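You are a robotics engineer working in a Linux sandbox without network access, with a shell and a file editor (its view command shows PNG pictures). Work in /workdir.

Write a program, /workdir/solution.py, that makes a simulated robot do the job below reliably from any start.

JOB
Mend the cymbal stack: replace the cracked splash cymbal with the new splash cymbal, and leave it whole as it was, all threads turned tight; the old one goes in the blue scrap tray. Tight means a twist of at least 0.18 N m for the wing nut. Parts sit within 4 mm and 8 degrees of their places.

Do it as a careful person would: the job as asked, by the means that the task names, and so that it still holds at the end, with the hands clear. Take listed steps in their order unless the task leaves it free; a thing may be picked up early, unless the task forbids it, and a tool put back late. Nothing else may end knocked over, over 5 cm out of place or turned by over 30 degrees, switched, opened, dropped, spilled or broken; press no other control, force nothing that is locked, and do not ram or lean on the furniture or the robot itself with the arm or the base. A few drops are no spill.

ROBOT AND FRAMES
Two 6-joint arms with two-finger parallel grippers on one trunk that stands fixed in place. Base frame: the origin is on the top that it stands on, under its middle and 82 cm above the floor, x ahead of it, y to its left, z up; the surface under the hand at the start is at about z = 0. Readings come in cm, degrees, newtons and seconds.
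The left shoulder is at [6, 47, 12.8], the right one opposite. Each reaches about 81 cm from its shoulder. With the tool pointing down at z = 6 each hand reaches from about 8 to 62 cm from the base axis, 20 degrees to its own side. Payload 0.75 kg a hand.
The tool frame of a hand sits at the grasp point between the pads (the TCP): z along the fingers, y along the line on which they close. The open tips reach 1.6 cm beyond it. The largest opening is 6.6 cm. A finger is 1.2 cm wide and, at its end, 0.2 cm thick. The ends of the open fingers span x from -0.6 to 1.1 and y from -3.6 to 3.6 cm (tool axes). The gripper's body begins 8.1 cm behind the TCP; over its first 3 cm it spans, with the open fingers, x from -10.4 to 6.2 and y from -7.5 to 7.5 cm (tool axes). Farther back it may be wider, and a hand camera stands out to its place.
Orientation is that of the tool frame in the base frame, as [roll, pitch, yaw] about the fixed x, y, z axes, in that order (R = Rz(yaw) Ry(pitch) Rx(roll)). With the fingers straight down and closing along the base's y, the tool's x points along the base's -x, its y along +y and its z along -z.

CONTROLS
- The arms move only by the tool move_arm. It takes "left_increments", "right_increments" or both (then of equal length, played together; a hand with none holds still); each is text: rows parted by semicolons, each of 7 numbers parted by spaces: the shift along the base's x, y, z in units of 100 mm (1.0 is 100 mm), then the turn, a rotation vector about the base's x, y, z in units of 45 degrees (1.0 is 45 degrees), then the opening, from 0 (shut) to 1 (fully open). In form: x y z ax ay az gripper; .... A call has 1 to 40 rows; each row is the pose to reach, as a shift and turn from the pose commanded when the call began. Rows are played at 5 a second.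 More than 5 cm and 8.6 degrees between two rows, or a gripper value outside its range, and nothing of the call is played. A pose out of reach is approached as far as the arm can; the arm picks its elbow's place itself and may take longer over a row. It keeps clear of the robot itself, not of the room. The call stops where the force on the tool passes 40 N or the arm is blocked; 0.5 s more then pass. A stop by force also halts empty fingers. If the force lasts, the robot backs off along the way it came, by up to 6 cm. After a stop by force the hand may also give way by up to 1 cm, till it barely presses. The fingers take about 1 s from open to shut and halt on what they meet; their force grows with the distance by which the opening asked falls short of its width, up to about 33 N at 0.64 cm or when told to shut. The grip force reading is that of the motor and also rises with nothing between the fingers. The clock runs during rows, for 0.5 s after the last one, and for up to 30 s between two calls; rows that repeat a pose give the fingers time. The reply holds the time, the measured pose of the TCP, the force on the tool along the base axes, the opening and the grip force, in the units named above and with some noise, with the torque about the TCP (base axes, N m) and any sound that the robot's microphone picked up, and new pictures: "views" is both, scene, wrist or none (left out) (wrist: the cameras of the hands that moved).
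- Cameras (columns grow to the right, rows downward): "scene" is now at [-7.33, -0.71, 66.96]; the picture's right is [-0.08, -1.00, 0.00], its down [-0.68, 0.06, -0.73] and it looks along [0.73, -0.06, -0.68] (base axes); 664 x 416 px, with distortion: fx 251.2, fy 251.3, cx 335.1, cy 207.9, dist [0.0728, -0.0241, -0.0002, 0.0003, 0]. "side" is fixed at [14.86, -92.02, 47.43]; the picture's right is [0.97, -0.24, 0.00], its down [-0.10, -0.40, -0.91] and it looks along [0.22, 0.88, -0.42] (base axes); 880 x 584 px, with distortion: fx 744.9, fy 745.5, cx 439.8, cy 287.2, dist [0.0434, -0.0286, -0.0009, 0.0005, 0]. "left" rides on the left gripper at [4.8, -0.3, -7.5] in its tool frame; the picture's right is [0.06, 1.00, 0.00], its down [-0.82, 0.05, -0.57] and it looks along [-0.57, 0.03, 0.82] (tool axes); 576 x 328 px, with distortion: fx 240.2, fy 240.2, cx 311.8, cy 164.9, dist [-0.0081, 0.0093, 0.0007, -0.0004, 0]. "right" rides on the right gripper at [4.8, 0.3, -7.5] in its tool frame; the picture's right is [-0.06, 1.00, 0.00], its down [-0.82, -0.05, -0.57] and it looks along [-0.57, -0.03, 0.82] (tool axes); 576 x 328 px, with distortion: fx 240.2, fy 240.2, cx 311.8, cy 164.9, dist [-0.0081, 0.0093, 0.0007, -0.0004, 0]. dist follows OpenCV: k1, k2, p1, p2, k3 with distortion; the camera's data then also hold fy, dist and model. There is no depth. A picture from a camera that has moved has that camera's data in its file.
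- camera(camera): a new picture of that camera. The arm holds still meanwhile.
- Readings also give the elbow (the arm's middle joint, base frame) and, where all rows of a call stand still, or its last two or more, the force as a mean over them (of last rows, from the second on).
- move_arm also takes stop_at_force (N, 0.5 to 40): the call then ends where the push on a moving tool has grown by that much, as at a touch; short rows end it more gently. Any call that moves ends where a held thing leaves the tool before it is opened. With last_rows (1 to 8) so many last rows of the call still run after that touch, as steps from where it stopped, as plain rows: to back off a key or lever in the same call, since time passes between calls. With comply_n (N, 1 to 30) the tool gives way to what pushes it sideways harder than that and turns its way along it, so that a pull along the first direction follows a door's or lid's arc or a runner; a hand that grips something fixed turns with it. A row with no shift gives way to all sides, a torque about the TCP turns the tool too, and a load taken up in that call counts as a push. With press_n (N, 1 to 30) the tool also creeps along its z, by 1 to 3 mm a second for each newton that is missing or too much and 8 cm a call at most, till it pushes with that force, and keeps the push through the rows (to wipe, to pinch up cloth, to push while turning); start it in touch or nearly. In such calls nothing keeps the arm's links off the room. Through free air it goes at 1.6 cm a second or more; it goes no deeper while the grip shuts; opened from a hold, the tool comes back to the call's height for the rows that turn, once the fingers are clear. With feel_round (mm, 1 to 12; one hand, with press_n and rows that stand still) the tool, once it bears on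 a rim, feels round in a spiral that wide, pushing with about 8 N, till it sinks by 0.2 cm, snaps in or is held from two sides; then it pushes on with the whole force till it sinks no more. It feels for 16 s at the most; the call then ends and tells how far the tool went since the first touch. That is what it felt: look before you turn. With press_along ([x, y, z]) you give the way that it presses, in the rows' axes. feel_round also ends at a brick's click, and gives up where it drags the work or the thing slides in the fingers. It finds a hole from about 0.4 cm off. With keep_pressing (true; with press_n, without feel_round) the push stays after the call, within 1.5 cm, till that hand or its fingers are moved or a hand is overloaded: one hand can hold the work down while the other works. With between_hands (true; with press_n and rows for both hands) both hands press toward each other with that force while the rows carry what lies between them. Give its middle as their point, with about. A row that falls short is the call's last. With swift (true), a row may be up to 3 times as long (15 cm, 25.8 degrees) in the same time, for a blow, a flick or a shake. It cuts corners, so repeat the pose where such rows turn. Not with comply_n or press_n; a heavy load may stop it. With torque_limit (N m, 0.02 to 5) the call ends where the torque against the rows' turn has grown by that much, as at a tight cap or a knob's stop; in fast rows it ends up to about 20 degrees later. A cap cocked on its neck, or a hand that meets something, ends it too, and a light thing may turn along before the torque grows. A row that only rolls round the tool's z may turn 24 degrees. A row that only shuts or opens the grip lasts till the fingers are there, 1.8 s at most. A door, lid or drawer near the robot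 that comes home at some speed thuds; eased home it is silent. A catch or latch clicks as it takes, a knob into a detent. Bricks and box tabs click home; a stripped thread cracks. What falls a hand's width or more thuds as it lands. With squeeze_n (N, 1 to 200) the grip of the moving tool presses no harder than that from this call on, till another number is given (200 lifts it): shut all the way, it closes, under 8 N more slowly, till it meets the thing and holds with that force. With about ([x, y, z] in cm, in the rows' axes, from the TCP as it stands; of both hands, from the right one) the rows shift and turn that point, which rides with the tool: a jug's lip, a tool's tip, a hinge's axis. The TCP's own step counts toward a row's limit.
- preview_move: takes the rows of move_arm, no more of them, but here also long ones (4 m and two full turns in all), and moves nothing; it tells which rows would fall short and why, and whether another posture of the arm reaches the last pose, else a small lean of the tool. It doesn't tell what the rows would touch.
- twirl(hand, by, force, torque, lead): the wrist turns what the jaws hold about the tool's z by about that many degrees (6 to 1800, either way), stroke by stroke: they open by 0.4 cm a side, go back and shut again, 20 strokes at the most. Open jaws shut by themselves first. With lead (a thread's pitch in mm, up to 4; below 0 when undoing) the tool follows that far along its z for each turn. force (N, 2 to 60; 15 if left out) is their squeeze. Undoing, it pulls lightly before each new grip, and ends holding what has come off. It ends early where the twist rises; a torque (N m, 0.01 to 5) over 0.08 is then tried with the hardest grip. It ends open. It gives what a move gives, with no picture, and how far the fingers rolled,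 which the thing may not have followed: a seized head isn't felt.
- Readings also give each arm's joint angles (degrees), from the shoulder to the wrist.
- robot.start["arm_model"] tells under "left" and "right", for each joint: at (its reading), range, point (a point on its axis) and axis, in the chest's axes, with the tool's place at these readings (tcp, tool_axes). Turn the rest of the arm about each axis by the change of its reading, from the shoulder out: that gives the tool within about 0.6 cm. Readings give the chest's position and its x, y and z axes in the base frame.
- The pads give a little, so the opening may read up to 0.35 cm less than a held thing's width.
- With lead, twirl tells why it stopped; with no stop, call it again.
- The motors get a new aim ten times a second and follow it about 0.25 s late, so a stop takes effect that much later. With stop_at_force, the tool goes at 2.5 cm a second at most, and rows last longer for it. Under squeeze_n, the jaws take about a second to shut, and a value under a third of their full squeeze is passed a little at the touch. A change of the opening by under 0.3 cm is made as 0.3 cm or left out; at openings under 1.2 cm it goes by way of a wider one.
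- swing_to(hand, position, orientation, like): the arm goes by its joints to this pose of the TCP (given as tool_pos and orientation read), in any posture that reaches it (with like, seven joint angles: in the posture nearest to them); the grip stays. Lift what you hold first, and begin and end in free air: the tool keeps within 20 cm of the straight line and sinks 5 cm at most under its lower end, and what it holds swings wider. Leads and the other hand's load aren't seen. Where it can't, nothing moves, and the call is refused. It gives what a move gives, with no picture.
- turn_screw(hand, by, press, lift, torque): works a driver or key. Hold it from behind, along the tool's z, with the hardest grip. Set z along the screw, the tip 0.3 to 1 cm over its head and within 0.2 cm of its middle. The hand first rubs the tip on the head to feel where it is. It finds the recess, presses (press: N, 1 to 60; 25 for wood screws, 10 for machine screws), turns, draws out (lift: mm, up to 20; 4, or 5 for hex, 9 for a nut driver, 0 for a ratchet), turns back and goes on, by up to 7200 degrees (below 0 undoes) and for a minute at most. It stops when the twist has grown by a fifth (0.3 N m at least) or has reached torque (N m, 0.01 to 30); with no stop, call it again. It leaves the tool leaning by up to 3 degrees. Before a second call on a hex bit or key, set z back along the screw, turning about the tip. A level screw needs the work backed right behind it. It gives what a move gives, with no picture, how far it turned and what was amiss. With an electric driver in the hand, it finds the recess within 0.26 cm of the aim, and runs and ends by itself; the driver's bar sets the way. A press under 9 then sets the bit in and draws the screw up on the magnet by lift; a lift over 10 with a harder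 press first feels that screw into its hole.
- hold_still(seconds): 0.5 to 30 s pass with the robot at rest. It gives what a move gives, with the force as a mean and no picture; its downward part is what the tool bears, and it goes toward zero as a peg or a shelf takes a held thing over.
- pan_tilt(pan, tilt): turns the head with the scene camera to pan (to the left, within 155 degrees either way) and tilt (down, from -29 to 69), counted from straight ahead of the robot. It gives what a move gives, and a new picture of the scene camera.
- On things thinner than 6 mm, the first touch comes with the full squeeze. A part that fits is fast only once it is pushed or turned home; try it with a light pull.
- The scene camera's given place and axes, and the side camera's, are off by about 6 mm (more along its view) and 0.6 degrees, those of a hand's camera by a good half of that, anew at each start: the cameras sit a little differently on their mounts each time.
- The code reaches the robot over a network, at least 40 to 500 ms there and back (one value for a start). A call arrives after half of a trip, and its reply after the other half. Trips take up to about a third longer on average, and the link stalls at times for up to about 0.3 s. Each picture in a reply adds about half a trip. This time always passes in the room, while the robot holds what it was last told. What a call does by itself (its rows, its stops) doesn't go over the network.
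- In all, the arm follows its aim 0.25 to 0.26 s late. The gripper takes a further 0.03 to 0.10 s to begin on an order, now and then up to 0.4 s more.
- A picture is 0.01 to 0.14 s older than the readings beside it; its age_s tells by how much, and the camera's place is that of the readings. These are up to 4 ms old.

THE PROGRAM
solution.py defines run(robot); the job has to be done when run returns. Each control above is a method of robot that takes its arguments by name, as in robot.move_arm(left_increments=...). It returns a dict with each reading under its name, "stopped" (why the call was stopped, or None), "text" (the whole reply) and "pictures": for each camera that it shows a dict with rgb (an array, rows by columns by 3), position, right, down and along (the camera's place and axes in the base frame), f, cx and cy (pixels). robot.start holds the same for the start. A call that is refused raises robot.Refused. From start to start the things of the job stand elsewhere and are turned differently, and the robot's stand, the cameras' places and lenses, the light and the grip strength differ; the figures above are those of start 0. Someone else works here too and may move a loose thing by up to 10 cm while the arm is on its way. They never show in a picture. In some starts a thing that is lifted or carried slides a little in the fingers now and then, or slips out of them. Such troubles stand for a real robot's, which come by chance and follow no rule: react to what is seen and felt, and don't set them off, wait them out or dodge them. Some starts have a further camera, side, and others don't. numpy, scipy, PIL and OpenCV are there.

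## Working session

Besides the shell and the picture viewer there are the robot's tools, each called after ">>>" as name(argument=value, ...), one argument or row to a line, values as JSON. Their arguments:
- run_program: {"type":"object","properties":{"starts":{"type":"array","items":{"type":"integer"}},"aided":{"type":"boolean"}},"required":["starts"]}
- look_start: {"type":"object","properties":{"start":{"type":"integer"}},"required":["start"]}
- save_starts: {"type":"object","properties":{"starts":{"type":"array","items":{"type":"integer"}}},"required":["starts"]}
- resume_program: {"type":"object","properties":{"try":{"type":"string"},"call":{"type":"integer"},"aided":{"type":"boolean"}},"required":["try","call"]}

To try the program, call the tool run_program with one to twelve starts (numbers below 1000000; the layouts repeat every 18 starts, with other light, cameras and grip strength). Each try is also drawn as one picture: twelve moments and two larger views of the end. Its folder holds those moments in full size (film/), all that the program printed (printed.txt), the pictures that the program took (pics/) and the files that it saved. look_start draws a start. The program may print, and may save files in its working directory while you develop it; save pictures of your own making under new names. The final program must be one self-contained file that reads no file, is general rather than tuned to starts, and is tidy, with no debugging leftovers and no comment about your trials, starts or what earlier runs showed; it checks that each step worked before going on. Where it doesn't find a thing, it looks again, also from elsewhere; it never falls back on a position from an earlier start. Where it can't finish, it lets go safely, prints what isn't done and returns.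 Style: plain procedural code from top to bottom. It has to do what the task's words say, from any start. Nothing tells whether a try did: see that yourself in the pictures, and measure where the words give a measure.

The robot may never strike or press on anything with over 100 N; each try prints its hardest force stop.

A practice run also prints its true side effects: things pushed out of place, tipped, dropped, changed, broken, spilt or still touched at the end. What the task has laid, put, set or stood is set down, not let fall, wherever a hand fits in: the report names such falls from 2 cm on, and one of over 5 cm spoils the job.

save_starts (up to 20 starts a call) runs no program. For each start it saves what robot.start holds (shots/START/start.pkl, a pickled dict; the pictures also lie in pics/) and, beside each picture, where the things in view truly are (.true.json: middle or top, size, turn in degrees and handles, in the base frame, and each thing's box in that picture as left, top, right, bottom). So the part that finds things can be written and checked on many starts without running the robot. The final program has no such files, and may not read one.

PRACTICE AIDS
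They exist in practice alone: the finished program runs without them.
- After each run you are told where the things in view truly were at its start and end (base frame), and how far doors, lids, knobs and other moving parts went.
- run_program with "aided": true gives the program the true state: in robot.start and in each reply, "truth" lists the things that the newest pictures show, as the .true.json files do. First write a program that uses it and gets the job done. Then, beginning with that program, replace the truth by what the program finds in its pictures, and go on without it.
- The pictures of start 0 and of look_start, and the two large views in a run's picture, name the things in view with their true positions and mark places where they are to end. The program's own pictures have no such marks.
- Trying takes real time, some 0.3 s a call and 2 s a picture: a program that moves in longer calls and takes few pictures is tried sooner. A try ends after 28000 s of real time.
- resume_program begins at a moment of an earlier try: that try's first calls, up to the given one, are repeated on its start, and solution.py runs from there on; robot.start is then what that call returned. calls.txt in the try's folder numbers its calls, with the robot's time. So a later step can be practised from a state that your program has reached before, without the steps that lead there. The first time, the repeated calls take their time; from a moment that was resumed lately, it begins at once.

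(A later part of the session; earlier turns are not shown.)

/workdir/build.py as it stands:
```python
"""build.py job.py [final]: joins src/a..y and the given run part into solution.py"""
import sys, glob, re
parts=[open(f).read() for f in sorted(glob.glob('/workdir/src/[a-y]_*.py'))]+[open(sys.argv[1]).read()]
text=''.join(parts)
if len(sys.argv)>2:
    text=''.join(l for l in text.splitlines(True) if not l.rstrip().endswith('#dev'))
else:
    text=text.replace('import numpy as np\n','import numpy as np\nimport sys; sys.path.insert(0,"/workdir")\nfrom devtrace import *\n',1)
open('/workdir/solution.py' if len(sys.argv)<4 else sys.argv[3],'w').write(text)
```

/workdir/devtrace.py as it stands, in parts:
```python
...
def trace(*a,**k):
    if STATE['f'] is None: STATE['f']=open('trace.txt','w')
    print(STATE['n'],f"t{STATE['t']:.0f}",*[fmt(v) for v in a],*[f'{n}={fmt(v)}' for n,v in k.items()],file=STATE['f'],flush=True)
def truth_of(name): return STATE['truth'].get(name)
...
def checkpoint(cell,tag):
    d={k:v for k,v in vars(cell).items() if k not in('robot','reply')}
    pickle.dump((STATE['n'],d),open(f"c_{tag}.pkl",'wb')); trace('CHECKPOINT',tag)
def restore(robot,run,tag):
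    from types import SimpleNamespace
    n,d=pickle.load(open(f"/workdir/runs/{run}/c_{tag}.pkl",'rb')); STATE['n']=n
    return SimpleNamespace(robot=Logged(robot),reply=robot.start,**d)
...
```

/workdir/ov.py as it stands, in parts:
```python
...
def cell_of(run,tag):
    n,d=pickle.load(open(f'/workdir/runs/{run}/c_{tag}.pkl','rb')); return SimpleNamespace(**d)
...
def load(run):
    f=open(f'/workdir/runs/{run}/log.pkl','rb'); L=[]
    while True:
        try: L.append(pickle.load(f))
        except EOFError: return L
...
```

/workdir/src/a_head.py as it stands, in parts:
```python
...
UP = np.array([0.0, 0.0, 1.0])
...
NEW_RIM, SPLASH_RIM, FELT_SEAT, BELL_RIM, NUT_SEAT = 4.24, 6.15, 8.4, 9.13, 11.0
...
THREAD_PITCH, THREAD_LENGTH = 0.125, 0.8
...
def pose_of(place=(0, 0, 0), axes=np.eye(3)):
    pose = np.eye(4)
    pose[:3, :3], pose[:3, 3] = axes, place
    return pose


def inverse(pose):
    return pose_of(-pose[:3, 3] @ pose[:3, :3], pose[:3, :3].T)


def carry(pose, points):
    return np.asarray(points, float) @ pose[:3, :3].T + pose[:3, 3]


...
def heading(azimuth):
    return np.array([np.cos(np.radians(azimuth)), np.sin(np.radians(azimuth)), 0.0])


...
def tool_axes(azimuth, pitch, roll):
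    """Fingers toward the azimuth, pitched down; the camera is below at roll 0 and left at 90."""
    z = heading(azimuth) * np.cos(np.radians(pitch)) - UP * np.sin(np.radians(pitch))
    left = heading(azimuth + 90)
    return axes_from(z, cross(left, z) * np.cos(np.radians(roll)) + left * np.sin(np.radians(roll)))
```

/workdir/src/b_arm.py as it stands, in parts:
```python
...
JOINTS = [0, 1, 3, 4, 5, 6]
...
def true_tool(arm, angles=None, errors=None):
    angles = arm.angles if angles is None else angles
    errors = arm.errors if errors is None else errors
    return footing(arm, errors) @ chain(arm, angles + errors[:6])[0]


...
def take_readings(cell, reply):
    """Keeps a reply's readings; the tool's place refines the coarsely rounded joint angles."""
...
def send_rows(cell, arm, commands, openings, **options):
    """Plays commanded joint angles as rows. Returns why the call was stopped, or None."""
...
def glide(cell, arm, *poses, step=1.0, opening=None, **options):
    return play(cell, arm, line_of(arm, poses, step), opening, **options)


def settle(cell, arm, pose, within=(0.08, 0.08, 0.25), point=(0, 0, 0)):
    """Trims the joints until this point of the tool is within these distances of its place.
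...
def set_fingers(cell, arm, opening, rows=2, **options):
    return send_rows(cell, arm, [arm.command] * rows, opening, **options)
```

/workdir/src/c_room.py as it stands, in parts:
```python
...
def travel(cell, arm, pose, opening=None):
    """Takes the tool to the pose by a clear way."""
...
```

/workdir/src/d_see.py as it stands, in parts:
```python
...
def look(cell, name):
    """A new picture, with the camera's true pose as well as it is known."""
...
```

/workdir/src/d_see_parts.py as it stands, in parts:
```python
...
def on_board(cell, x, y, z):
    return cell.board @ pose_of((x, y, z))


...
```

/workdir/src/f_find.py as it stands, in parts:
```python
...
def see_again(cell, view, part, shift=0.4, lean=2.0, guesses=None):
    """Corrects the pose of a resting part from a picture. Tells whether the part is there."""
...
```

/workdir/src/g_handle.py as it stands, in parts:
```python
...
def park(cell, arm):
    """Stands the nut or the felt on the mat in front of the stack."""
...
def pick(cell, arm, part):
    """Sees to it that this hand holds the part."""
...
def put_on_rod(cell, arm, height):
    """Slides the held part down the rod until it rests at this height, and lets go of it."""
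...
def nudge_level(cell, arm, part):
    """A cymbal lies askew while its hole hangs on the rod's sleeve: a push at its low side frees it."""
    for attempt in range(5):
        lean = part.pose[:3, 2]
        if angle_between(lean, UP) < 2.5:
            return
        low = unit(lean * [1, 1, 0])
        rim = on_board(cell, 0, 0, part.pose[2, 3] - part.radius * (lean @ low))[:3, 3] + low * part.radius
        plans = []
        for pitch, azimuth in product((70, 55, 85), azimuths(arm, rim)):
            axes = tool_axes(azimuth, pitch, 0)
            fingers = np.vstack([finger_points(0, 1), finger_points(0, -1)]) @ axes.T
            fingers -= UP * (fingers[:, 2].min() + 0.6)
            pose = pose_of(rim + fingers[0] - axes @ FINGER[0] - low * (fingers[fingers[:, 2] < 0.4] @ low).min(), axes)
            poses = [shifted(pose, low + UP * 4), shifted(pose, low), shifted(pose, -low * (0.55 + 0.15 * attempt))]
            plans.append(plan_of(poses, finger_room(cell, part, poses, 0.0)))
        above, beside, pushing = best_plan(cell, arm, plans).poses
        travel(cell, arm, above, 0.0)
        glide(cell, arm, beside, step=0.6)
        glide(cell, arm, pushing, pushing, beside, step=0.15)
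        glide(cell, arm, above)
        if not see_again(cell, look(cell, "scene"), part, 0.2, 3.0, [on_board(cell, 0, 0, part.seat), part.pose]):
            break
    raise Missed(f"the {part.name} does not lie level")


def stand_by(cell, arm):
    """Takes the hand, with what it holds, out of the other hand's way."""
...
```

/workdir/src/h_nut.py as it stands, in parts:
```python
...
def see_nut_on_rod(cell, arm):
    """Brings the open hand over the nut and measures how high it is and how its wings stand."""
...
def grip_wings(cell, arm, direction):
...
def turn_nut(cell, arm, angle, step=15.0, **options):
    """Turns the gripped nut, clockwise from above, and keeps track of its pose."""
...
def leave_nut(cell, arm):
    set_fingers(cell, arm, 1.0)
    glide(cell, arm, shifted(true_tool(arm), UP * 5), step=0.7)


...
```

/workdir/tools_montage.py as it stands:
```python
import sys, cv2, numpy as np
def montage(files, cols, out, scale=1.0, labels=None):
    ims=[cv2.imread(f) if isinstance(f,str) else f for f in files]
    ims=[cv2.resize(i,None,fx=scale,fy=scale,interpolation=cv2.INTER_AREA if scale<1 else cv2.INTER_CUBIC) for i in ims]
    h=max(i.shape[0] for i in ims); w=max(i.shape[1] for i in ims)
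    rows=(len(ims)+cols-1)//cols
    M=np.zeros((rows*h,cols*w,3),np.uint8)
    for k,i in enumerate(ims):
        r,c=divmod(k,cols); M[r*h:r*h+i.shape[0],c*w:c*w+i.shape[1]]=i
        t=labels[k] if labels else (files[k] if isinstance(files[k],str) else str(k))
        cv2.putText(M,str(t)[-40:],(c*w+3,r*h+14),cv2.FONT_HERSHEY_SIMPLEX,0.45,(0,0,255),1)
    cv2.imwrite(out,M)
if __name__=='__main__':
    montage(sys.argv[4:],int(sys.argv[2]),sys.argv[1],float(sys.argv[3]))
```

```bash
cd /workdir && grep -v " turn " runs/031_start4/trace.txt | cut -c1-600
```

```text
443 t931 fit wing nut [ 0.    0.03 11.51] [ -2.29   0.74 153.94] share=0.75 n=138 miss=0.47
443 t931 NOTE again wing nut true [ 0.   0.  13.1] tilt 0 yaw 64.00 err [-0.03  0.05 -0.22]
448 t942 do 64.00 [28.3, 0.1, 13.2] [11.8, 14.6] [28.5, 0.1, 10.0] [9.1, 11.0] -101.00 [6.1, 8.4]
455 t954 do -118.00 [28.3, 0.0, 13.1] [11.7, 14.5] [28.5, 0.1, 10.0] [9.1, 11.0] -101.00 [6.1, 8.4]
461 t965 do 62.00 [28.3, 0.0, 13.0] [11.6, 14.4] [28.5, 0.0, 10.0] [9.1, 11.0] -101.00 [6.1, 8.4]
468 t976 do -118.00 [28.3, 0.0, 13.0] [11.6, 14.4] [28.5, 0.0, 10.0] [9.1, 11.0] -101.00 [6.1, 8.4]
473 t985 do 62.00 [28.3, 0.0, 12.9] [11.5, 14.3] [28.5, 0.0, 10.0] [9.1, 11.0] -101.00 [6.1, 8.4]
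479 t997 do -118.00 [28.3, 0.0, 12.8] [11.4, 14.2] [28.5, 0.0, 10.0] [9.1, 11.0] -101.00 [6.1, 8.4]
486 t1009 do 62.00 [28.3, 0.0, 12.8] [11.4, 14.2] [28.5, 0.0, 10.0] [9.1, 11.0] -101.00 [6.1, 8.4]
491 t1019 do -118.00 [28.3, 0.0, 12.7] [11.3, 14.1] [28.5, 0.0, 10.0] [9.1, 11.0] -101.00 [6.1, 8.4]
497 t1030 do 61.00 [28.3, 0.0, 12.7] [11.3, 14.1] [28.5, 0.0, 10.0] [9.1, 11.0] -101.00 [6.1, 8.4]
503 t1041 do -119.00 [28.3, 0.0, 12.6] [11.2, 14.0] [28.5, 0.0, 10.0] [9.1, 11.0] -101.00 [6.1, 8.4]
505 t1045 CHECKPOINT near
508 t1050 do 61.00 [28.3, 0.0, 12.5] [11.1, 13.9] [28.5, 0.0, 10.0] [9.1, 11.0] -101.00 [6.1, 8.4]
526 t1075 -80:0.06 -71:0.07 -60:-0.01 -50:0.06 -41:0.08 -30:0.04 -20:0.06 -11:0.04 -1:0.01 10:0.06 19:0.01 29:0.02 39:0.02 49:0.03 59:0.09 69:0.05 80:0.08 90:0.05
527 t1075 done -118.00 [28.3, 0.0, 12.5] [11.1, 13.9] [28.4, 0.0, 10.0] [9.1, 11.0] -101.00 [6.1, 8.4]
532 t1081 do -118.00 [28.3, 0.0, 12.5] [11.1, 13.9] [28.4, 0.0, 10.0] [9.1, 11.0] -101.00 [6.1, 8.4]
550 t1107 -81:0.00 -71:0.07 -61:0.09 -51:0.02 -41:0.07 -31:0.05 -21:0.06 -11:0.05 -1:0.02 9:0.08 19:0.05 29:0.08 39:0.07 49:0.06 59:0.05 70:0.07 79:0.08 89:0.03
551 t1107 done 62.00 [28.3, 0.0, 12.4] [11.0, 13.8] [28.4, 0.0, 10.0] [9.1, 11.0] -101.00 [6.1, 8.4]
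556 t1113 do 62.00 [28.3, 0.0, 12.4] [11.0, 13.8] [28.4, 0.0, 10.0] [9.1, 11.0] -101.00 [6.1, 8.4]
574 t1138 -81:0.05 -71:0.04 -61:0.05 -51:0.04 -41:0.03 -31:0.09 -21:0.00 -11:0.04 -1:0.09 9:0.08 19:0.04 29:0.09 39:0.05 49:0.08 59:0.03 69:0.04 79:0.07 89:0.01
575 t1138 done -118.00 [28.3, 0.0, 12.3] [10.9, 13.7] [28.4, 0.0, 10.0] [9.0, 10.9] -102.00 [6.0, 8.3]
580 t1145 do -118.00 [28.3, 0.0, 12.3] [10.9, 13.7] [28.4, 0.0, 10.0] [9.0, 10.9] -102.00 [6.0, 8.4]
610 t1187 -81:0.00 -71:0.07 -61:0.06 -51:0.07 -42:0.03 -31:0.11 -21:0.07 -11:0.09 -1:0.10 9:0.08 19:0.01 29:0.10 39:0.09 48:0.17 50:0.23 51:0.30 52:0.40 54:0.52 57:0.35 59:0.40 60:0.63 65:0.08 68:0.09 72:0.10 77:0.05 79:0.63 85:0.11 85:0.56 87:0.51 90:0.44
611 t1187 done 71.00 [28.3, 0.0, 12.3] [10.9, 13.7] [28.4, 0.0, 10.0] [9.0, 10.9] -103.00 [6.0, 8.3]
617 t1195 do 71.00 [28.3, 0.0, 12.3] [10.9, 13.7] [28.4, 0.0, 10.0] [9.0, 10.9] -103.00 [6.0, 8.3]
622 t1202 STOPPED move_arm stopped in row 3 (right hand): the held thing left the tool; the commanded pose is now the measured one
624 t1205 STOPPED move_arm stopped in row 4 (right hand): the held thing left the tool; the commanded pose is now the measured one
668 t1267 -84:0.42 -81:0.33 -79:0.28 -75:0.02 -72:-0.07 -67:-0.22 -65:0.06 -60:0.16 -58:0.15 -55:0.18 -53:0.19 -51:0.20 -49:0.20 -47:0.26 -45:0.18 -43:0.19 -41:0.21 -39:0.26 -37:0.24 -35:0.21 -33:0.22 -31:0.23 -29:0.18 -27:0.21 -25:0.20 -23:0.17 -22:0.38 -19:0.20 -17:0.24 -15:0.18 -14:0.39 -11:0.17 -8:0.20 -7:0.16 -5:0.18 -3:0.12 -1:0.39 0:0.44 2:0.45 4:0.49 6:0.49 8:0.53 10:0.50 12:0.56 14:0.52 16:0.58 18:0.61 19:0.65 21:0.63 23:0.69 25:0.70
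669 t1267 done 62.00 [28.6, 0.6, 12.3] [10.9, 13.7] [28.7, 0.6, 9.9] [9.0, 10.9] -105.00 [6.0, 8.3]
674 t1273 end 51.00 [27.9, 1.6, 12.3] [10.9, 13.7] [28.0, 1.5, 10.0] [9.0, 10.9] -117.00 [6.0, 8.3]
```

```bash
cd /workdir
cat > xt.py <<'EOF'
def where(cell,tag):
    look(cell,'right'); t=truth_of('wing nut'); b=truth_of('bell cymbal'); s=truth_of('new splash cymbal')
    trace(tag,t['yaw'],t['centre'],t['foot_top_z'],b['centre'],b['foot_top_z'],b['yaw'],s['foot_top_z'])
def probe(cell,arm,top=.45):
    see_nut_on_rod(cell,arm)
    for k in range(10):
        grip_wings(cell,arm,1)
        if k in(0,9): where(cell,'do')
        if turn_nut(cell,arm,90-arm.angles[5],15,torque_limit=.15): break
        set_fingers(cell,arm,1.0)
    checkpoint(cell,'near')
    for k in range(6):
        grip_wings(cell,arm,1); where(cell,'do')
        T=0; step=10; log=[]
        while arm.angles[5]<88 and T<top:
            send_rows(cell,arm,[arm.command+[0,0,0,0,0,step*f] for f in(.5,1,1,1)],0); T=cell.reply[arm.name+'_ft_torque'][2]
            log.append(f'{arm.angles[5]:.0f}:{T:.2f}')
            step=2 if T>.15 else min(10,step+1)
        trace(' '.join(log)); where(cell,'done')
        turn_nut(cell,arm,.01)
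        set_fingers(cell,arm,1.0)
        if T>=top: break
    leave_nut(cell,arm); where(cell,'end')
EOF
cat xt.py > x7.py; cat >> x7.py <<'EOF'
def run(robot):
    cell=restore(robot,'027_start4','level'); take_readings(cell,robot.start)
    arm=cell.arms['right']; cell.nut.squeeze=200
    see_nut_on_rod(cell,arm)
    pick(cell,arm,cell.nut); where(cell,'up'); put_on_rod(cell,arm,NUT_SEAT+THREAD_LENGTH); where(cell,'put'); checkpoint(cell,'put')
    probe(cell,arm)
EOF
python build.py x7.py
```

```text
(no output)
```

>>> resume_program(
  try="027_start4",
  call=441,
  aided=true,
)

```text
start 4: the program ran to its end; ended at 1252 s after 204 calls; force stops 0; side effects: none; picture: runs/032_start4/film.png
truly, at the start (base frame, cm): new splash cymbal middle [29.3, 26.0, 5.4], turned -90.0 degrees; bell cymbal middle [28.3, 0.0, 10.0], turned -90.0 degrees; wing nut middle [28.3, 0.0, 12.4], turned -90.0 degrees; cracked splash cymbal middle [28.3, 0.0, 7.2], turned -90.0 degrees; scrap top [25.8, -25.0, 1.2], turned -90.0 degrees; cymbal stand middle [28.3, 0.0, 6.9], turned -90.0 degrees; cymbal leaflet middle [52.8, 3.2, 13.3], turned -92.0 degrees; cymbal board middle [25.8, -0.5, 3.8], turned -90.0 degrees; blue scrap tray middle [25.8, -25.0, 2.2], turned -90.0 degrees
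truly, at the end (base frame, cm): new splash cymbal middle [28.4, 0.1, 7.2], turned -50.0 degrees; bell cymbal middle [28.5, 0.0, 10.0], turned -103.0 degrees; wing nut middle [28.3, 0.0, 12.3], turned 166.0 degrees; cracked splash cymbal middle [25.2, -23.5, 2.4], turned -69.0 degrees; scrap top [25.8, -24.8, 1.2], turned -90.0 degrees; cymbal stand middle [28.3, 0.0, 6.9], turned -90.0 degrees; cymbal board middle [25.8, -0.5, 3.8], turned -90.0 degrees; cymbal leaflet middle [52.8, 3.2, 13.3], turned -92.0 degrees; blue scrap tray middle [25.8, -24.8, 2.2], turned -90.0 degrees
```

```bash
cd /workdir && grep -v " turn \| fit \|held change" runs/032_start4/trace.txt | cut -c1-500
```

```text
443 t931 NOTE again wing nut true [ 0.   0.  13.1] tilt 0 yaw 64.00 err [-0.03  0.03 -0.16]
443 t931 plan right {'room': 3.2, 'spin': 0, 'pitch': 90, 'opening': 1.0}
446 t944 NOTE again wing nut true [ 0.   0.  13.1] tilt 0 yaw 64.00 err [ 0.05 -0.01 -0.  ]
450 t952 shut wing nut 5.10 29.70
452 t955 NOTE held wing nut true [ 0.1  0.1 16.8] tilt 0 yaw 64.00 err [-0.01 -0.03  0.05]
453 t955 up 64.00 [28.4, 0.1, 16.8] [15.4, 18.3] [28.5, 0.1, 10.0] [9.1, 11.0] -101.00 [6.1, 8.4]
453 t955 plan right {'room': np.float64(7.013381298331993), 'azimuth': np.float64(64.11965587718925)}
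456 t961 NOTE held wing nut true [ 0.   0.  15.1] tilt 0 yaw 153.00 err [0.03 0.06 0.04]
459 t966 NOTE held wing nut true [ 0.   0.  13.8] tilt 3 yaw 153.00 err [-0.01 -0.03  0.12]
459 t966 entry [-0.05 -0.11 12.55] [ 6.  10.7  4.7]
461 t970 NOTE held wing nut true [ 0.   0.  13.3] tilt 1 yaw 154.00 err [ 0.02 -0.05  0.08]
461 t970 entry [ 0.03 -0.05 12.01] [ 7.2 14.7  2.3]
462 t972 lowest [-0.02  0.02 11.89] [-4.  -7.8 -1.7]
465 t976 NOTE again wing nut true [ 0.   0.  13.1] tilt 0 yaw 154.00 err [ 0.02 -0.01  0.13]
466 t976 put 154.00 [28.3, 0.0, 13.1] [11.7, 14.5] [28.5, 0.0, 10.0] [9.1, 11.0] -101.00 [6.1, 8.4]
466 t976 CHECKPOINT put
468 t978 NOTE again wing nut true [ 0.   0.  13.1] tilt 0 yaw 154.00 err [ 0.04 -0.01  0.1 ]
474 t990 do 153.00 [28.4, 0.0, 13.4] [12.0, 14.8] [28.5, 0.0, 10.0] [9.1, 11.0] -101.00 [6.1, 8.4]
523 t1088 do 62.00 [28.3, 0.0, 12.6] [11.2, 14.1] [28.5, 0.0, 10.0] [9.1, 11.0] -101.00 [6.1, 8.4]
525 t1093 CHECKPOINT near
528 t1098 do -119.00 [28.3, 0.0, 12.6] [11.2, 14.0] [28.5, 0.0, 10.0] [9.1, 11.0] -101.00 [6.1, 8.4]
546 t1123 -81:0.09 -71:0.05 -61:0.03 -51:0.09 -41:0.05 -31:0.00 -21:-0.01 -11:0.06 -1:0.03 9:0.03 19:0.09 29:0.06 39:0.00 49:0.05 59:0.07 69:0.12 79:0.07 89:0.08
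547 t1123 done 62.00 [28.3, 0.0, 12.5] [11.1, 13.9] [28.5, 0.0, 10.0] [9.1, 11.0] -101.00 [6.1, 8.4]
552 t1129 do 62.00 [28.3, 0.0, 12.5] [11.1, 13.9] [28.5, 0.0, 10.0] [9.1, 11.0] -101.00 [6.1, 8.4]
570 t1155 -81:0.04 -71:0.08 -61:0.08 -51:0.03 -41:0.03 -31:0.08 -21:0.07 -11:0.04 -1:0.04 9:0.08 19:0.03 29:0.08 39:0.05 49:0.07 59:0.13 69:0.06 79:0.04 89:0.04
571 t1155 done -118.00 [28.3, 0.0, 12.5] [11.1, 13.9] [28.5, 0.0, 10.0] [9.1, 11.0] -101.00 [6.1, 8.4]
579 t1165 do -118.00 [28.3, 0.0, 12.5] [11.1, 13.9] [28.5, 0.0, 10.0] [9.1, 11.0] -101.00 [6.1, 8.4]
597 t1191 -82:0.07 -71:0.07 -62:0.04 -52:0.08 -41:0.06 -32:0.04 -22:0.08 -12:0.09 -1:0.07 9:0.04 19:0.04 29:0.06 38:0.09 49:0.07 59:0.09 68:0.05 78:0.05 89:0.08
598 t1191 done 63.00 [28.4, 0.0, 12.4] [11.0, 13.8] [28.5, 0.0, 10.0] [9.1, 11.0] -101.00 [6.1, 8.4]
603 t1197 do 63.00 [28.4, 0.0, 12.4] [11.0, 13.8] [28.5, 0.0, 10.0] [9.1, 11.0] -101.00 [6.1, 8.4]
622 t1224 -82:0.04 -72:0.05 -62:0.05 -52:0.07 -42:0.04 -32:0.07 -22:0.04 -12:0.05 -2:0.03 8:0.08 18:0.03 28:0.02 38:0.12 48:0.03 58:0.08 68:0.08 78:0.06 88:0.05 98:0.07
623 t1224 done -127.00 [28.4, 0.0, 12.3] [10.9, 13.7] [28.5, 0.0, 10.0] [9.0, 10.9] -102.00 [6.0, 8.3]
628 t1230 do -127.00 [28.4, 0.0, 12.3] [10.9, 13.7] [28.5, 0.0, 10.0] [9.0, 10.9] -102.00 [6.0, 8.3]
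639 t1246 -72:0.00 -62:0.09 -52:0.01 -43:0.10 -33:0.02 -24:0.36 -22:0.37 -21:0.39 -19:0.42 -17:0.44 -15:0.50
640 t1246 done 167.00 [28.4, 0.0, 12.3] [10.9, 13.7] [28.5, 0.0, 10.0] [9.0, 10.9] -103.00 [6.0, 8.3]
645 t1252 end 166.00 [28.3, 0.0, 12.3] [10.9, 13.7] [28.5, 0.0, 10.0] [9.0, 10.9] -103.00 [6.0, 8.3]
```

```bash
cd /workdir
grep CHECK runs/030_start4/trace.txt; cat xt.py > x7.py; cat >> x7.py <<'EOF'
def run(robot):
    cell=restore(robot,'030_start4','put'); take_readings(cell,robot.start)
    arm=cell.arms['right']
    def tip(az,z,r=5.8): return pose_of(on_board(cell,0,0,z+1.6)[:3,3]+r*heading(az),tool_axes(az+180,90,0))
    def tell(tag):
        look(cell,'right'); b=truth_of('bell cymbal'); trace(tag,b['centre'],b['yaw'],b['tilt'],carry(inverse(cell.board),true_tool(arm)[:3,3]),arm.force,truth_of('cracked splash cymbal')['yaw'])
    travel(cell,arm,tip(-130,16),0.0)
    for z in (10,9.6,9.4,9.2,9.0,8.8,8.6):
        glide(cell,arm,tip(-130,z),step=.3 if z<10 else 1); tell(z)
    for az in (-120,-110,-100,-90):
        glide(cell,arm,tip(az,8.6),step=.3); tell(az)
    glide(cell,arm,tip(-90,16)); tell('off')
    checkpoint(cell,'turned')
    probe(cell,arm)
EOF
python build.py x7.py
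```

```text
153 t296 CHECKPOINT free
180 t343 CHECKPOINT put
239 t449 CHECKPOINT near
```

>>> resume_program(
  try="030_start4",
  call=180,
  aided=true,
)

```text
start 4: the program ran to its end; ended at 493 s after 89 calls; force stops 0; side effects: none; picture: runs/033_start4/film.png
truly, at the start (base frame, cm): new splash cymbal middle [29.3, 26.0, 5.4], turned -90.0 degrees; bell cymbal middle [28.3, 0.0, 10.0], turned -90.0 degrees; wing nut middle [28.3, 0.0, 12.4], turned -90.0 degrees; cracked splash cymbal middle [28.3, 0.0, 7.2], turned -90.0 degrees; scrap top [25.8, -25.0, 1.2], turned -90.0 degrees; cymbal stand middle [28.3, 0.0, 6.9], turned -90.0 degrees; cymbal leaflet middle [52.8, 3.2, 13.3], turned -92.0 degrees; cymbal board middle [25.8, -0.5, 3.8], turned -90.0 degrees; blue scrap tray middle [25.8, -25.0, 2.2], turned -90.0 degrees
truly, at the end (base frame, cm): new splash cymbal middle [29.3, 26.0, 5.4], turned -90.0 degrees; bell cymbal middle [28.1, 0.0, 10.2], turned -66.0 degrees; wing nut middle [28.3, 0.0, 12.6], turned -77.0 degrees; cracked splash cymbal middle [28.3, 0.0, 7.3], turned -89.0 degrees; scrap top [25.8, -25.0, 1.2], turned -90.0 degrees; cymbal stand middle [28.3, 0.0, 6.9], turned -90.0 degrees; cymbal board middle [25.8, -0.5, 3.8], turned -90.0 degrees; cymbal leaflet middle [52.8, 3.2, 13.3], turned -92.0 degrees; blue scrap tray middle [25.8, -25.0, 2.2], turned -90.0 degrees
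```

```bash
cd /workdir && grep -v " turn \| fit \|held change" runs/033_start4/trace.txt | cut -c1-400
```

```text
183 t347 10 [28.3, 0.0, 10.0] -90.00 0 [-3.85 -4.53 11.7 ] [0.1 1.4 3.6] -90.00
185 t348 9.60 [28.3, 0.0, 10.0] -90.00 0 [-3.84 -4.52 11.32] [0.1 1.5 2.5] -90.00
187 t350 9.40 [28.3, 0.0, 10.0] -90.00 0 [-3.78 -4.43 11.19] [-0.3  0.4  2.7] -90.00
189 t351 9.20 [28.3, 0.0, 10.0] -90.00 0 [-3.78 -4.38 11.05] [-0.7  0.1  4.1] -90.00
191 t352 9.00 [28.3, 0.0, 10.1] -89.00 5 [-3.73 -4.56 10.65] [0.8 0.2 3.6] -90.00
193 t353 8.80 [28.3, 0.0, 10.1] -90.00 7 [-3.84 -4.51 10.55] [-2.9 -5.2  0.9] -90.00
195 t355 8.60 [28.3, 0.0, 10.2] -89.00 9 [-3.8  -4.46 10.38] [-3.  -5.7  0.9] -90.00
197 t357 -120 [28.1, 0.2, 10.4] -80.00 15 [-3.04 -5.13  9.84] [3.1 7.5 1.4] -90.00
199 t360 -110 [28.1, 0.3, 10.4] -76.00 12 [-2.16 -5.49 10.11] [ 1.6  4.1 -2.3] -89.00
201 t363 -100 [28.1, 0.2, 10.3] -70.00 10 [-0.98 -5.77 10.35] [-4.6 -7.5 -1.2] -89.00
203 t366 -90 [28.1, 0.1, 10.3] -64.00 9 [-0.04 -5.81 10.43] [-3.4 -4.9  0.3] -89.00
205 t368 off [28.2, 0.0, 10.2] -66.00 6 [ 0.02 -5.81 17.35] [ 1.1  2.2 -3.7] -89.00
205 t368 CHECKPOINT turned
207 t377 NOTE again wing nut true [ 0.   0.  13.1] tilt 0 yaw 156.00 err [-0.07 -0.06  0.22]
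212 t387 do 156.00 [28.3, 0.0, 13.3] [11.9, 14.7] [28.2, 0.0, 10.2] [8.3, 12.1] -65.00 [4.2, 6.5]
258 t481 do 62.00 [28.3, 0.0, 12.6] [11.2, 14.0] [28.1, 0.0, 10.2] [8.9, 11.5] -66.00 [4.2, 6.5]
259 t484 STOPPED move_arm stopped in row 12 (right hand): the torque grew by the amount asked; the commanded pose is now the measured one
259 t484 CHECKPOINT near
262 t486 do -73.00 [28.3, 0.0, 12.6] [11.2, 14.0] [28.1, 0.0, 10.2] [9.3, 11.2] -66.00 [4.2, 6.5]
263 t488 49:0.55
264 t488 done -77.00 [28.3, 0.0, 12.6] [11.2, 14.0] [28.1, 0.0, 10.2] [9.3, 11.2] -66.00 [4.2, 6.5]
269 t493 end -77.00 [28.3, 0.0, 12.6] [11.2, 14.0] [28.1, 0.0, 10.2] [9.3, 11.2] -66.00 [4.2, 6.5]
```

```bash
cd /workdir && cat xt.py > x7.py; cat >> x7.py <<'EOF'
def run(robot):
    cell=restore(robot,'033_start4','turned'); take_readings(cell,robot.start)
    arm=cell.arms['right']
    stand_by(cell,arm)
    see_again(cell,look(cell,'scene'),cell.bell,.2,4)
    nudge_level(cell,arm,cell.bell)
    checkpoint(cell,'level')
    probe(cell,arm)
EOF
python build.py x7.py
```

```text
(no output)
```

>>> resume_program(
  try="033_start4",
  call=205,
  aided=true,
)

```text
start 4: the program crashed; ended at 386 s after 7 calls; force stops 0; side effects: none; picture: runs/034_start4/film.png
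truly, at the start (base frame, cm): new splash cymbal middle [29.3, 26.0, 5.4], turned -90.0 degrees; bell cymbal middle [28.3, 0.0, 10.0], turned -90.0 degrees; wing nut middle [28.3, 0.0, 12.4], turned -90.0 degrees; cracked splash cymbal middle [28.3, 0.0, 7.2], turned -90.0 degrees; scrap top [25.8, -25.0, 1.2], turned -90.0 degrees; cymbal stand middle [28.3, 0.0, 6.9], turned -90.0 degrees; cymbal leaflet middle [52.8, 3.2, 13.3], turned -92.0 degrees; cymbal board middle [25.8, -0.5, 3.8], turned -90.0 degrees; blue scrap tray middle [25.8, -25.0, 2.2], turned -90.0 degrees
truly, at the end (base frame, cm): new splash cymbal middle [29.3, 26.0, 5.4], turned -90.0 degrees; bell cymbal middle [28.2, 0.0, 10.2], turned -66.0 degrees; wing nut middle [28.3, 0.0, 13.1], turned 156.0 degrees; cracked splash cymbal middle [28.3, 0.0, 7.3], turned -89.0 degrees; scrap top [25.8, -25.0, 1.2], turned -90.0 degrees; cymbal stand middle [28.3, 0.0, 6.9], turned -90.0 degrees; cymbal board middle [25.8, -0.5, 3.8], turned -90.0 degrees; blue scrap tray middle [25.8, -25.0, 2.2], turned -90.0 degrees; cymbal leaflet middle [52.8, 3.2, 13.3], turned -92.0 degrees
Traceback (most recent call last):
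  File "solution.py", line 1586, in run
    nudge_level(cell,arm,cell.bell)
    ~~~~~~~~~~~^^^^^^^^^^^^^^^^^^^^
  File "solution.py", line 1395, in nudge_level
    raise Missed(f"the {part.name} does not lie level")
<run_path>.Missed: the bell cymbal does not lie level
```

```bash
cd /workdir && grep -v " turn \|held change" runs/034_start4/trace.txt | cut -c1-400
```

```text
207 t372 fit bell cymbal [-0.01 -0.03  9.17] [-1.02 -5.62  0.14] share=0.97 n=146 miss=0.11
207 t372 NOTE again bell cymbal true [-0.1  0.  10.2] tilt 6 yaw -66.00 err [-0.   -0.01 -0.09]
207 t372 plan right {'room': np.float64(2.5395739443567713)}
212 t386 fit bell cymbal [-0.1  -0.04  9.06] [-1.19 -1.17  0.13] share=1.00 n=20 miss=0.04
212 t386 NOTE again bell cymbal true [-0.1  0.  10.2] tilt 6 yaw -66.00 err [-0.02 -0.02 -0.2 ]
```

```bash
cd /workdir && cat runs/034_start4/calls.txt | tail -9 | cut -c1-150; python -c "
from ov import *
c=cell_of('033_start4','turned'); arm=c.arms['right']
for n,name,kw,d in load('034_start4'):
    q=np.array(d['right_joint angles'])[JOINTS] if 'right_joint angles' in d else None
    if q is not None:
        T=inverse(c.board)@true_tool(arm,q); print(n,name,carry(T,(0,0,1.6)),T[:3,2],d['right_ft_force'],d['right_gripper_width'])
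"
```

```text
204 368.2 s move_arm
205 368.3 s camera
206 372.2 s move_arm
207 372.3 s camera
208 376.7 s move_arm
209 378.9 s move_arm
210 384.4 s move_arm
211 386.2 s move_arm
212 386.4 s camera
205 start [-0.01 -5.78 15.77] [-0. -0. -1.] [0.6, 0.9, -3.6] 0.0
206 move_arm [ -5.01 -37.25  28.33] [-0. -0. -1.] [4.5, 2.6, 2.5] 6.6
208 move_arm [-8.2   2.1  12.47] [ 0.11  0.33 -0.94] [-2.0, -5.6, 0.2] 0.0
209 move_arm [-8.21  1.96  8.33] [ 0.11  0.32 -0.94] [-0.2, 1.0, 3.5] 0.0
210 move_arm [-8.19  2.01  8.05] [ 0.11  0.32 -0.94] [1.7, 6.0, -2.6] 0.0
211 move_arm [-8.16  2.01 12.04] [ 0.11  0.32 -0.94] [1.0, 0.8, -6.1] 0.0
```

View /workdir/runs/034_start4/film.png

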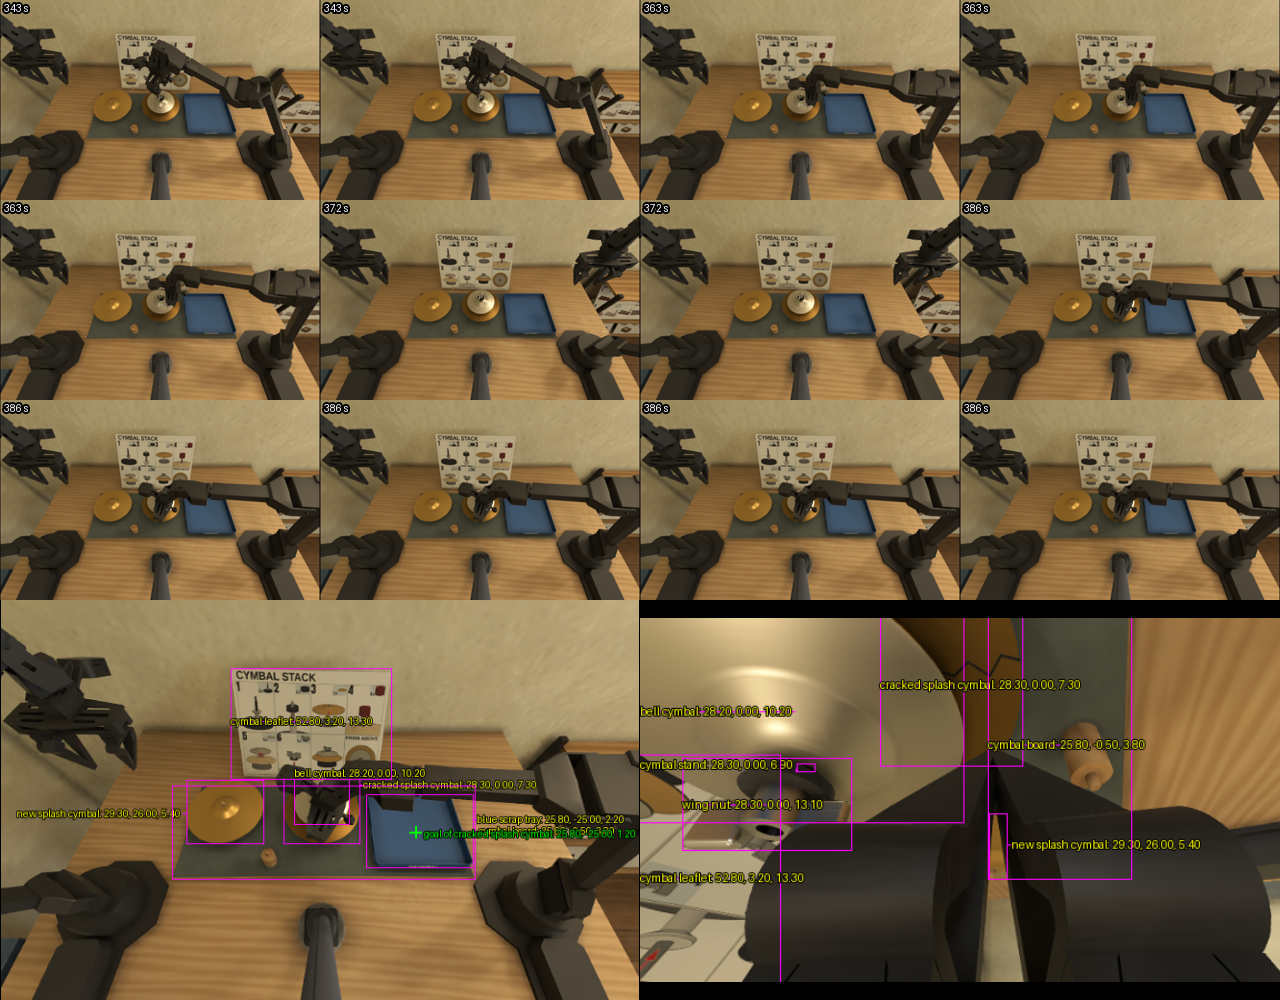

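```bash
cd /workdir && python - <<'EOF'
s=open('src/g_handle.py').read()
s=s.replace("""            fingers -= UP * (fingers[:, 2].min() + 0.6)
""","""            fingers -= UP * (fingers[:, 2].min() + 0.7)
""")
s=s.replace("""        glide(cell, arm, pushing, pushing, beside, step=0.15)
        glide(cell, arm, above)
        if not see_again(cell, look(cell, "scene"), part, 0.2, 3.0, [on_board(cell, 0, 0, part.seat), part.pose]):
            break
""","""        settle(cell, arm, beside, (0.2, 0.2, 0.15), UP * 1.6)
        glide(cell, arm, pushing, step=0.15)
        trace("push", carry(inverse(cell.board), carry(true_tool(arm), UP * 1.6)), carry(inverse(cell.board), carry(pushing, UP * 1.6)))  #dev
        glide(cell, arm, beside, above, step=0.5)
        stand_by(cell, arm)
        if not see_again(cell, look(cell, "scene"), part, 0.2, 3.0, [on_board(cell, 0, 0, part.seat), part.pose]):
            break
""")
open('src/g_handle.py','w').write(s)
EOF
python build.py x7.py
```

```text
(no output)
```

>>> resume_program(
  try="033_start4",
  call=205,
  aided=true,
)

```text
start 4: the program ran to its end; ended at 657 s after 153 calls; force stops 0; side effects: none; picture: runs/035_start4/film.png
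truly, at the start (base frame, cm): new splash cymbal middle [29.3, 26.0, 5.4], turned -90.0 degrees; bell cymbal middle [28.3, 0.0, 10.0], turned -90.0 degrees; wing nut middle [28.3, 0.0, 12.4], turned -90.0 degrees; cracked splash cymbal middle [28.3, 0.0, 7.2], turned -90.0 degrees; scrap top [25.8, -25.0, 1.2], turned -90.0 degrees; cymbal stand middle [28.3, 0.0, 6.9], turned -90.0 degrees; cymbal leaflet middle [52.8, 3.2, 13.3], turned -92.0 degrees; cymbal board middle [25.8, -0.5, 3.8], turned -90.0 degrees; blue scrap tray middle [25.8, -25.0, 2.2], turned -90.0 degrees
truly, at the end (base frame, cm): new splash cymbal middle [29.3, 26.0, 5.4], turned -90.0 degrees; bell cymbal middle [28.2, 0.0, 10.0], turned -69.0 degrees; wing nut middle [28.3, 0.0, 12.4], turned 76.0 degrees; cracked splash cymbal middle [28.3, 0.0, 7.2], turned -90.0 degrees; scrap top [25.8, -25.0, 1.2], turned -90.0 degrees; cymbal stand middle [28.3, 0.0, 6.9], turned -90.0 degrees; cymbal board middle [25.8, -0.5, 3.8], turned -90.0 degrees; cymbal leaflet middle [52.8, 3.2, 13.3], turned -92.0 degrees; blue scrap tray middle [25.8, -25.0, 2.2], turned -90.0 degrees
```

```bash
cd /workdir && grep -v " turn \|held change" runs/035_start4/trace.txt | cut -c1-400
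```

```text
207 t372 fit bell cymbal [-0.01 -0.03  9.17] [-1.01 -5.58  0.14] share=0.97 n=146 miss=0.11
207 t372 NOTE again bell cymbal true [-0.1  0.  10.2] tilt 6 yaw -66.00 err [-0.01 -0.01 -0.09]
207 t372 plan right {'room': np.float64(2.6226519371741213)}
210 t382 push [-6.96  1.83  8.28] [-6.74  1.67  8.2 ]
213 t394 fit bell cymbal [-0.03 -0.01  9.21] [-1.09 -5.36  0.14] share=0.97 n=146 miss=0.11
213 t394 NOTE again bell cymbal true [-0.1  0.  10.2] tilt 6 yaw -67.00 err [-0.02  0.   -0.04]
213 t394 plan right {'room': np.float64(2.536943217598094)}
216 t403 push [-6.89  1.96  8.36] [-6.46  1.84  8.27]
219 t415 fit bell cymbal [-0.01 -0.02  9.21] [-1.17 -5.3   0.14] share=0.97 n=145 miss=0.11
219 t415 NOTE again bell cymbal true [-0.1  0.  10.2] tilt 6 yaw -67.00 err [-0.   -0.   -0.05]
219 t415 plan right {'room': np.float64(2.6159470902058937)}
222 t425 push [-6.9   2.01  8.42] [-6.37  1.87  8.27]
225 t437 fit bell cymbal [-0.03 -0.03  9.09] [0.22 0.02 0.14] share=1.00 n=150 miss=0.05
225 t437 NOTE again bell cymbal true [-0.1  0.  10. ] tilt 0 yaw -68.00 err [ 0.07 -0.04  0.03]
225 t437 CHECKPOINT level
227 t441 fit wing nut [-0.05 -0.02 11.92] [ 0.21 -0.56 65.9 ] share=0.69 n=127 miss=0.49
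227 t441 NOTE again wing nut true [ 0.   0.  13.1] tilt 0 yaw 156.00 err [-0.06 -0.03  0.19]
231 t451 do 156.00 [28.3, 0.0, 13.1] [11.7, 14.6] [28.2, 0.0, 10.0] [9.1, 11.0] -68.00 [4.2, 6.5]
273 t540 do 63.00 [28.3, 0.0, 12.6] [11.2, 14.0] [28.2, 0.0, 10.0] [9.1, 11.0] -68.00 [4.2, 6.5]
275 t545 CHECKPOINT near
278 t550 do -117.00 [28.3, 0.0, 12.6] [11.2, 14.0] [28.2, 0.0, 10.0] [9.1, 11.0] -68.00 [4.2, 6.5]
296 t575 -81:0.04 -71:0.09 -61:0.05 -51:0.03 -41:0.04 -31:0.03 -21:0.07 -11:0.01 -1:0.02 9:0.07 19:0.03 29:0.04 39:0.08 49:0.08 60:0.03 69:0.02 80:0.05 89:0.09
297 t575 done 64.00 [28.3, 0.0, 12.5] [11.1, 13.9] [28.2, 0.0, 10.0] [9.1, 11.0] -68.00 [4.2, 6.5]
302 t582 do 64.00 [28.3, 0.0, 12.5] [11.1, 13.9] [28.2, 0.0, 10.0] [9.1, 11.0] -68.00 [4.2, 6.5]
320 t608 -81:0.01 -71:0.07 -61:0.05 -51:0.06 -41:0.04 -31:0.03 -21:0.05 -11:0.03 -1:0.06 9:0.03 19:0.07 29:0.05 39:0.06 49:0.03 59:0.07 69:0.07 80:0.04 89:0.08
321 t608 done -116.00 [28.3, 0.0, 12.4] [11.0, 13.8] [28.2, 0.0, 10.0] [9.1, 11.0] -68.00 [4.2, 6.5]
327 t615 do -116.00 [28.3, 0.0, 12.4] [11.0, 13.8] [28.2, 0.0, 10.0] [9.1, 11.0] -68.00 [4.2, 6.5]
352 t651 -82:0.05 -71:0.07 -61:0.08 -51:0.05 -41:0.05 -31:0.06 -21:0.03 -11:0.05 -1:0.05 9:0.01 19:0.08 29:0.02 39:0.07 49:0.09 58:0.16 60:0.19 62:0.19 64:0.21 66:0.19 67:0.29 69:0.31 71:0.36 73:0.37 74:0.43 76:0.50
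353 t651 done 77.00 [28.3, 0.0, 12.4] [11.0, 13.8] [28.2, 0.0, 10.0] [9.1, 11.0] -69.00 [4.2, 6.5]
358 t656 end 76.00 [28.3, 0.0, 12.4] [11.0, 13.8] [28.2, 0.0, 10.0] [9.1, 11.0] -69.00 [4.2, 6.5]
```

```bash
cd /workdir
cat xt.py > x7.py; cat >> x7.py <<'EOF'
def run(robot):
    cell=restore(robot,'030_start4','free'); take_readings(cell,robot.start)
    left,right=cell.arms['left'],cell.arms['right']
    pick(cell,right,cell.nut); park(cell,right); stand_by(cell,right); checkpoint(cell,'parked')
    pick(cell,left,cell.bell); stand_by(cell,left); checkpoint(cell,'bellup')
    pick(cell,right,cell.felt); checkpoint(cell,'feltup')
    put_on_rod(cell,right,FELT_SEAT); stand_by(cell,right); checkpoint(cell,'felton')
    put_on_rod(cell,left,BELL_RIM); checkpoint(cell,'bellon')
    nudge_level(cell,left,cell.bell); stand_by(cell,left); checkpoint(cell,'level')
    for k in range(4):
        try: pick(cell,right,cell.nut); break
        except Missed as m: trace('MISSED',m)
    put_on_rod(cell,right,NUT_SEAT+THREAD_LENGTH); checkpoint(cell,'put')
    probe(cell,right)
EOF
python build.py x7.py
```

```text
(no output)
```

>>> resume_program(
  try="030_start4",
  call=153,
  aided=true,
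)

```text
start 4: the program ran to its end; ended at 707 s after 230 calls; force stops 0; side effects: none; picture: runs/036_start4/film.png
truly, at the start (base frame, cm): new splash cymbal middle [29.3, 26.0, 5.4], turned -90.0 degrees; bell cymbal middle [28.3, 0.0, 10.0], turned -90.0 degrees; wing nut middle [28.3, 0.0, 12.4], turned -90.0 degrees; cracked splash cymbal middle [28.3, 0.0, 7.2], turned -90.0 degrees; scrap top [25.8, -25.0, 1.2], turned -90.0 degrees; cymbal stand middle [28.3, 0.0, 6.9], turned -90.0 degrees; cymbal leaflet middle [52.8, 3.2, 13.3], turned -92.0 degrees; cymbal board middle [25.8, -0.5, 3.8], turned -90.0 degrees; blue scrap tray middle [25.8, -25.0, 2.2], turned -90.0 degrees
truly, at the end (base frame, cm): new splash cymbal middle [29.3, 26.0, 5.4], turned -90.0 degrees; bell cymbal middle [28.2, 0.0, 10.0], turned 6.0 degrees; wing nut middle [28.3, 0.0, 12.4], turned 31.0 degrees; cracked splash cymbal middle [28.3, 0.0, 7.2], turned -91.0 degrees; scrap top [25.8, -25.0, 1.2], turned -90.0 degrees; cymbal stand middle [28.3, 0.0, 6.9], turned -90.0 degrees; cymbal board middle [25.8, -0.5, 3.8], turned -90.0 degrees; cymbal leaflet middle [52.8, 3.2, 13.3], turned -92.0 degrees; blue scrap tray middle [25.8, -25.0, 2.2], turned -90.0 degrees
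```

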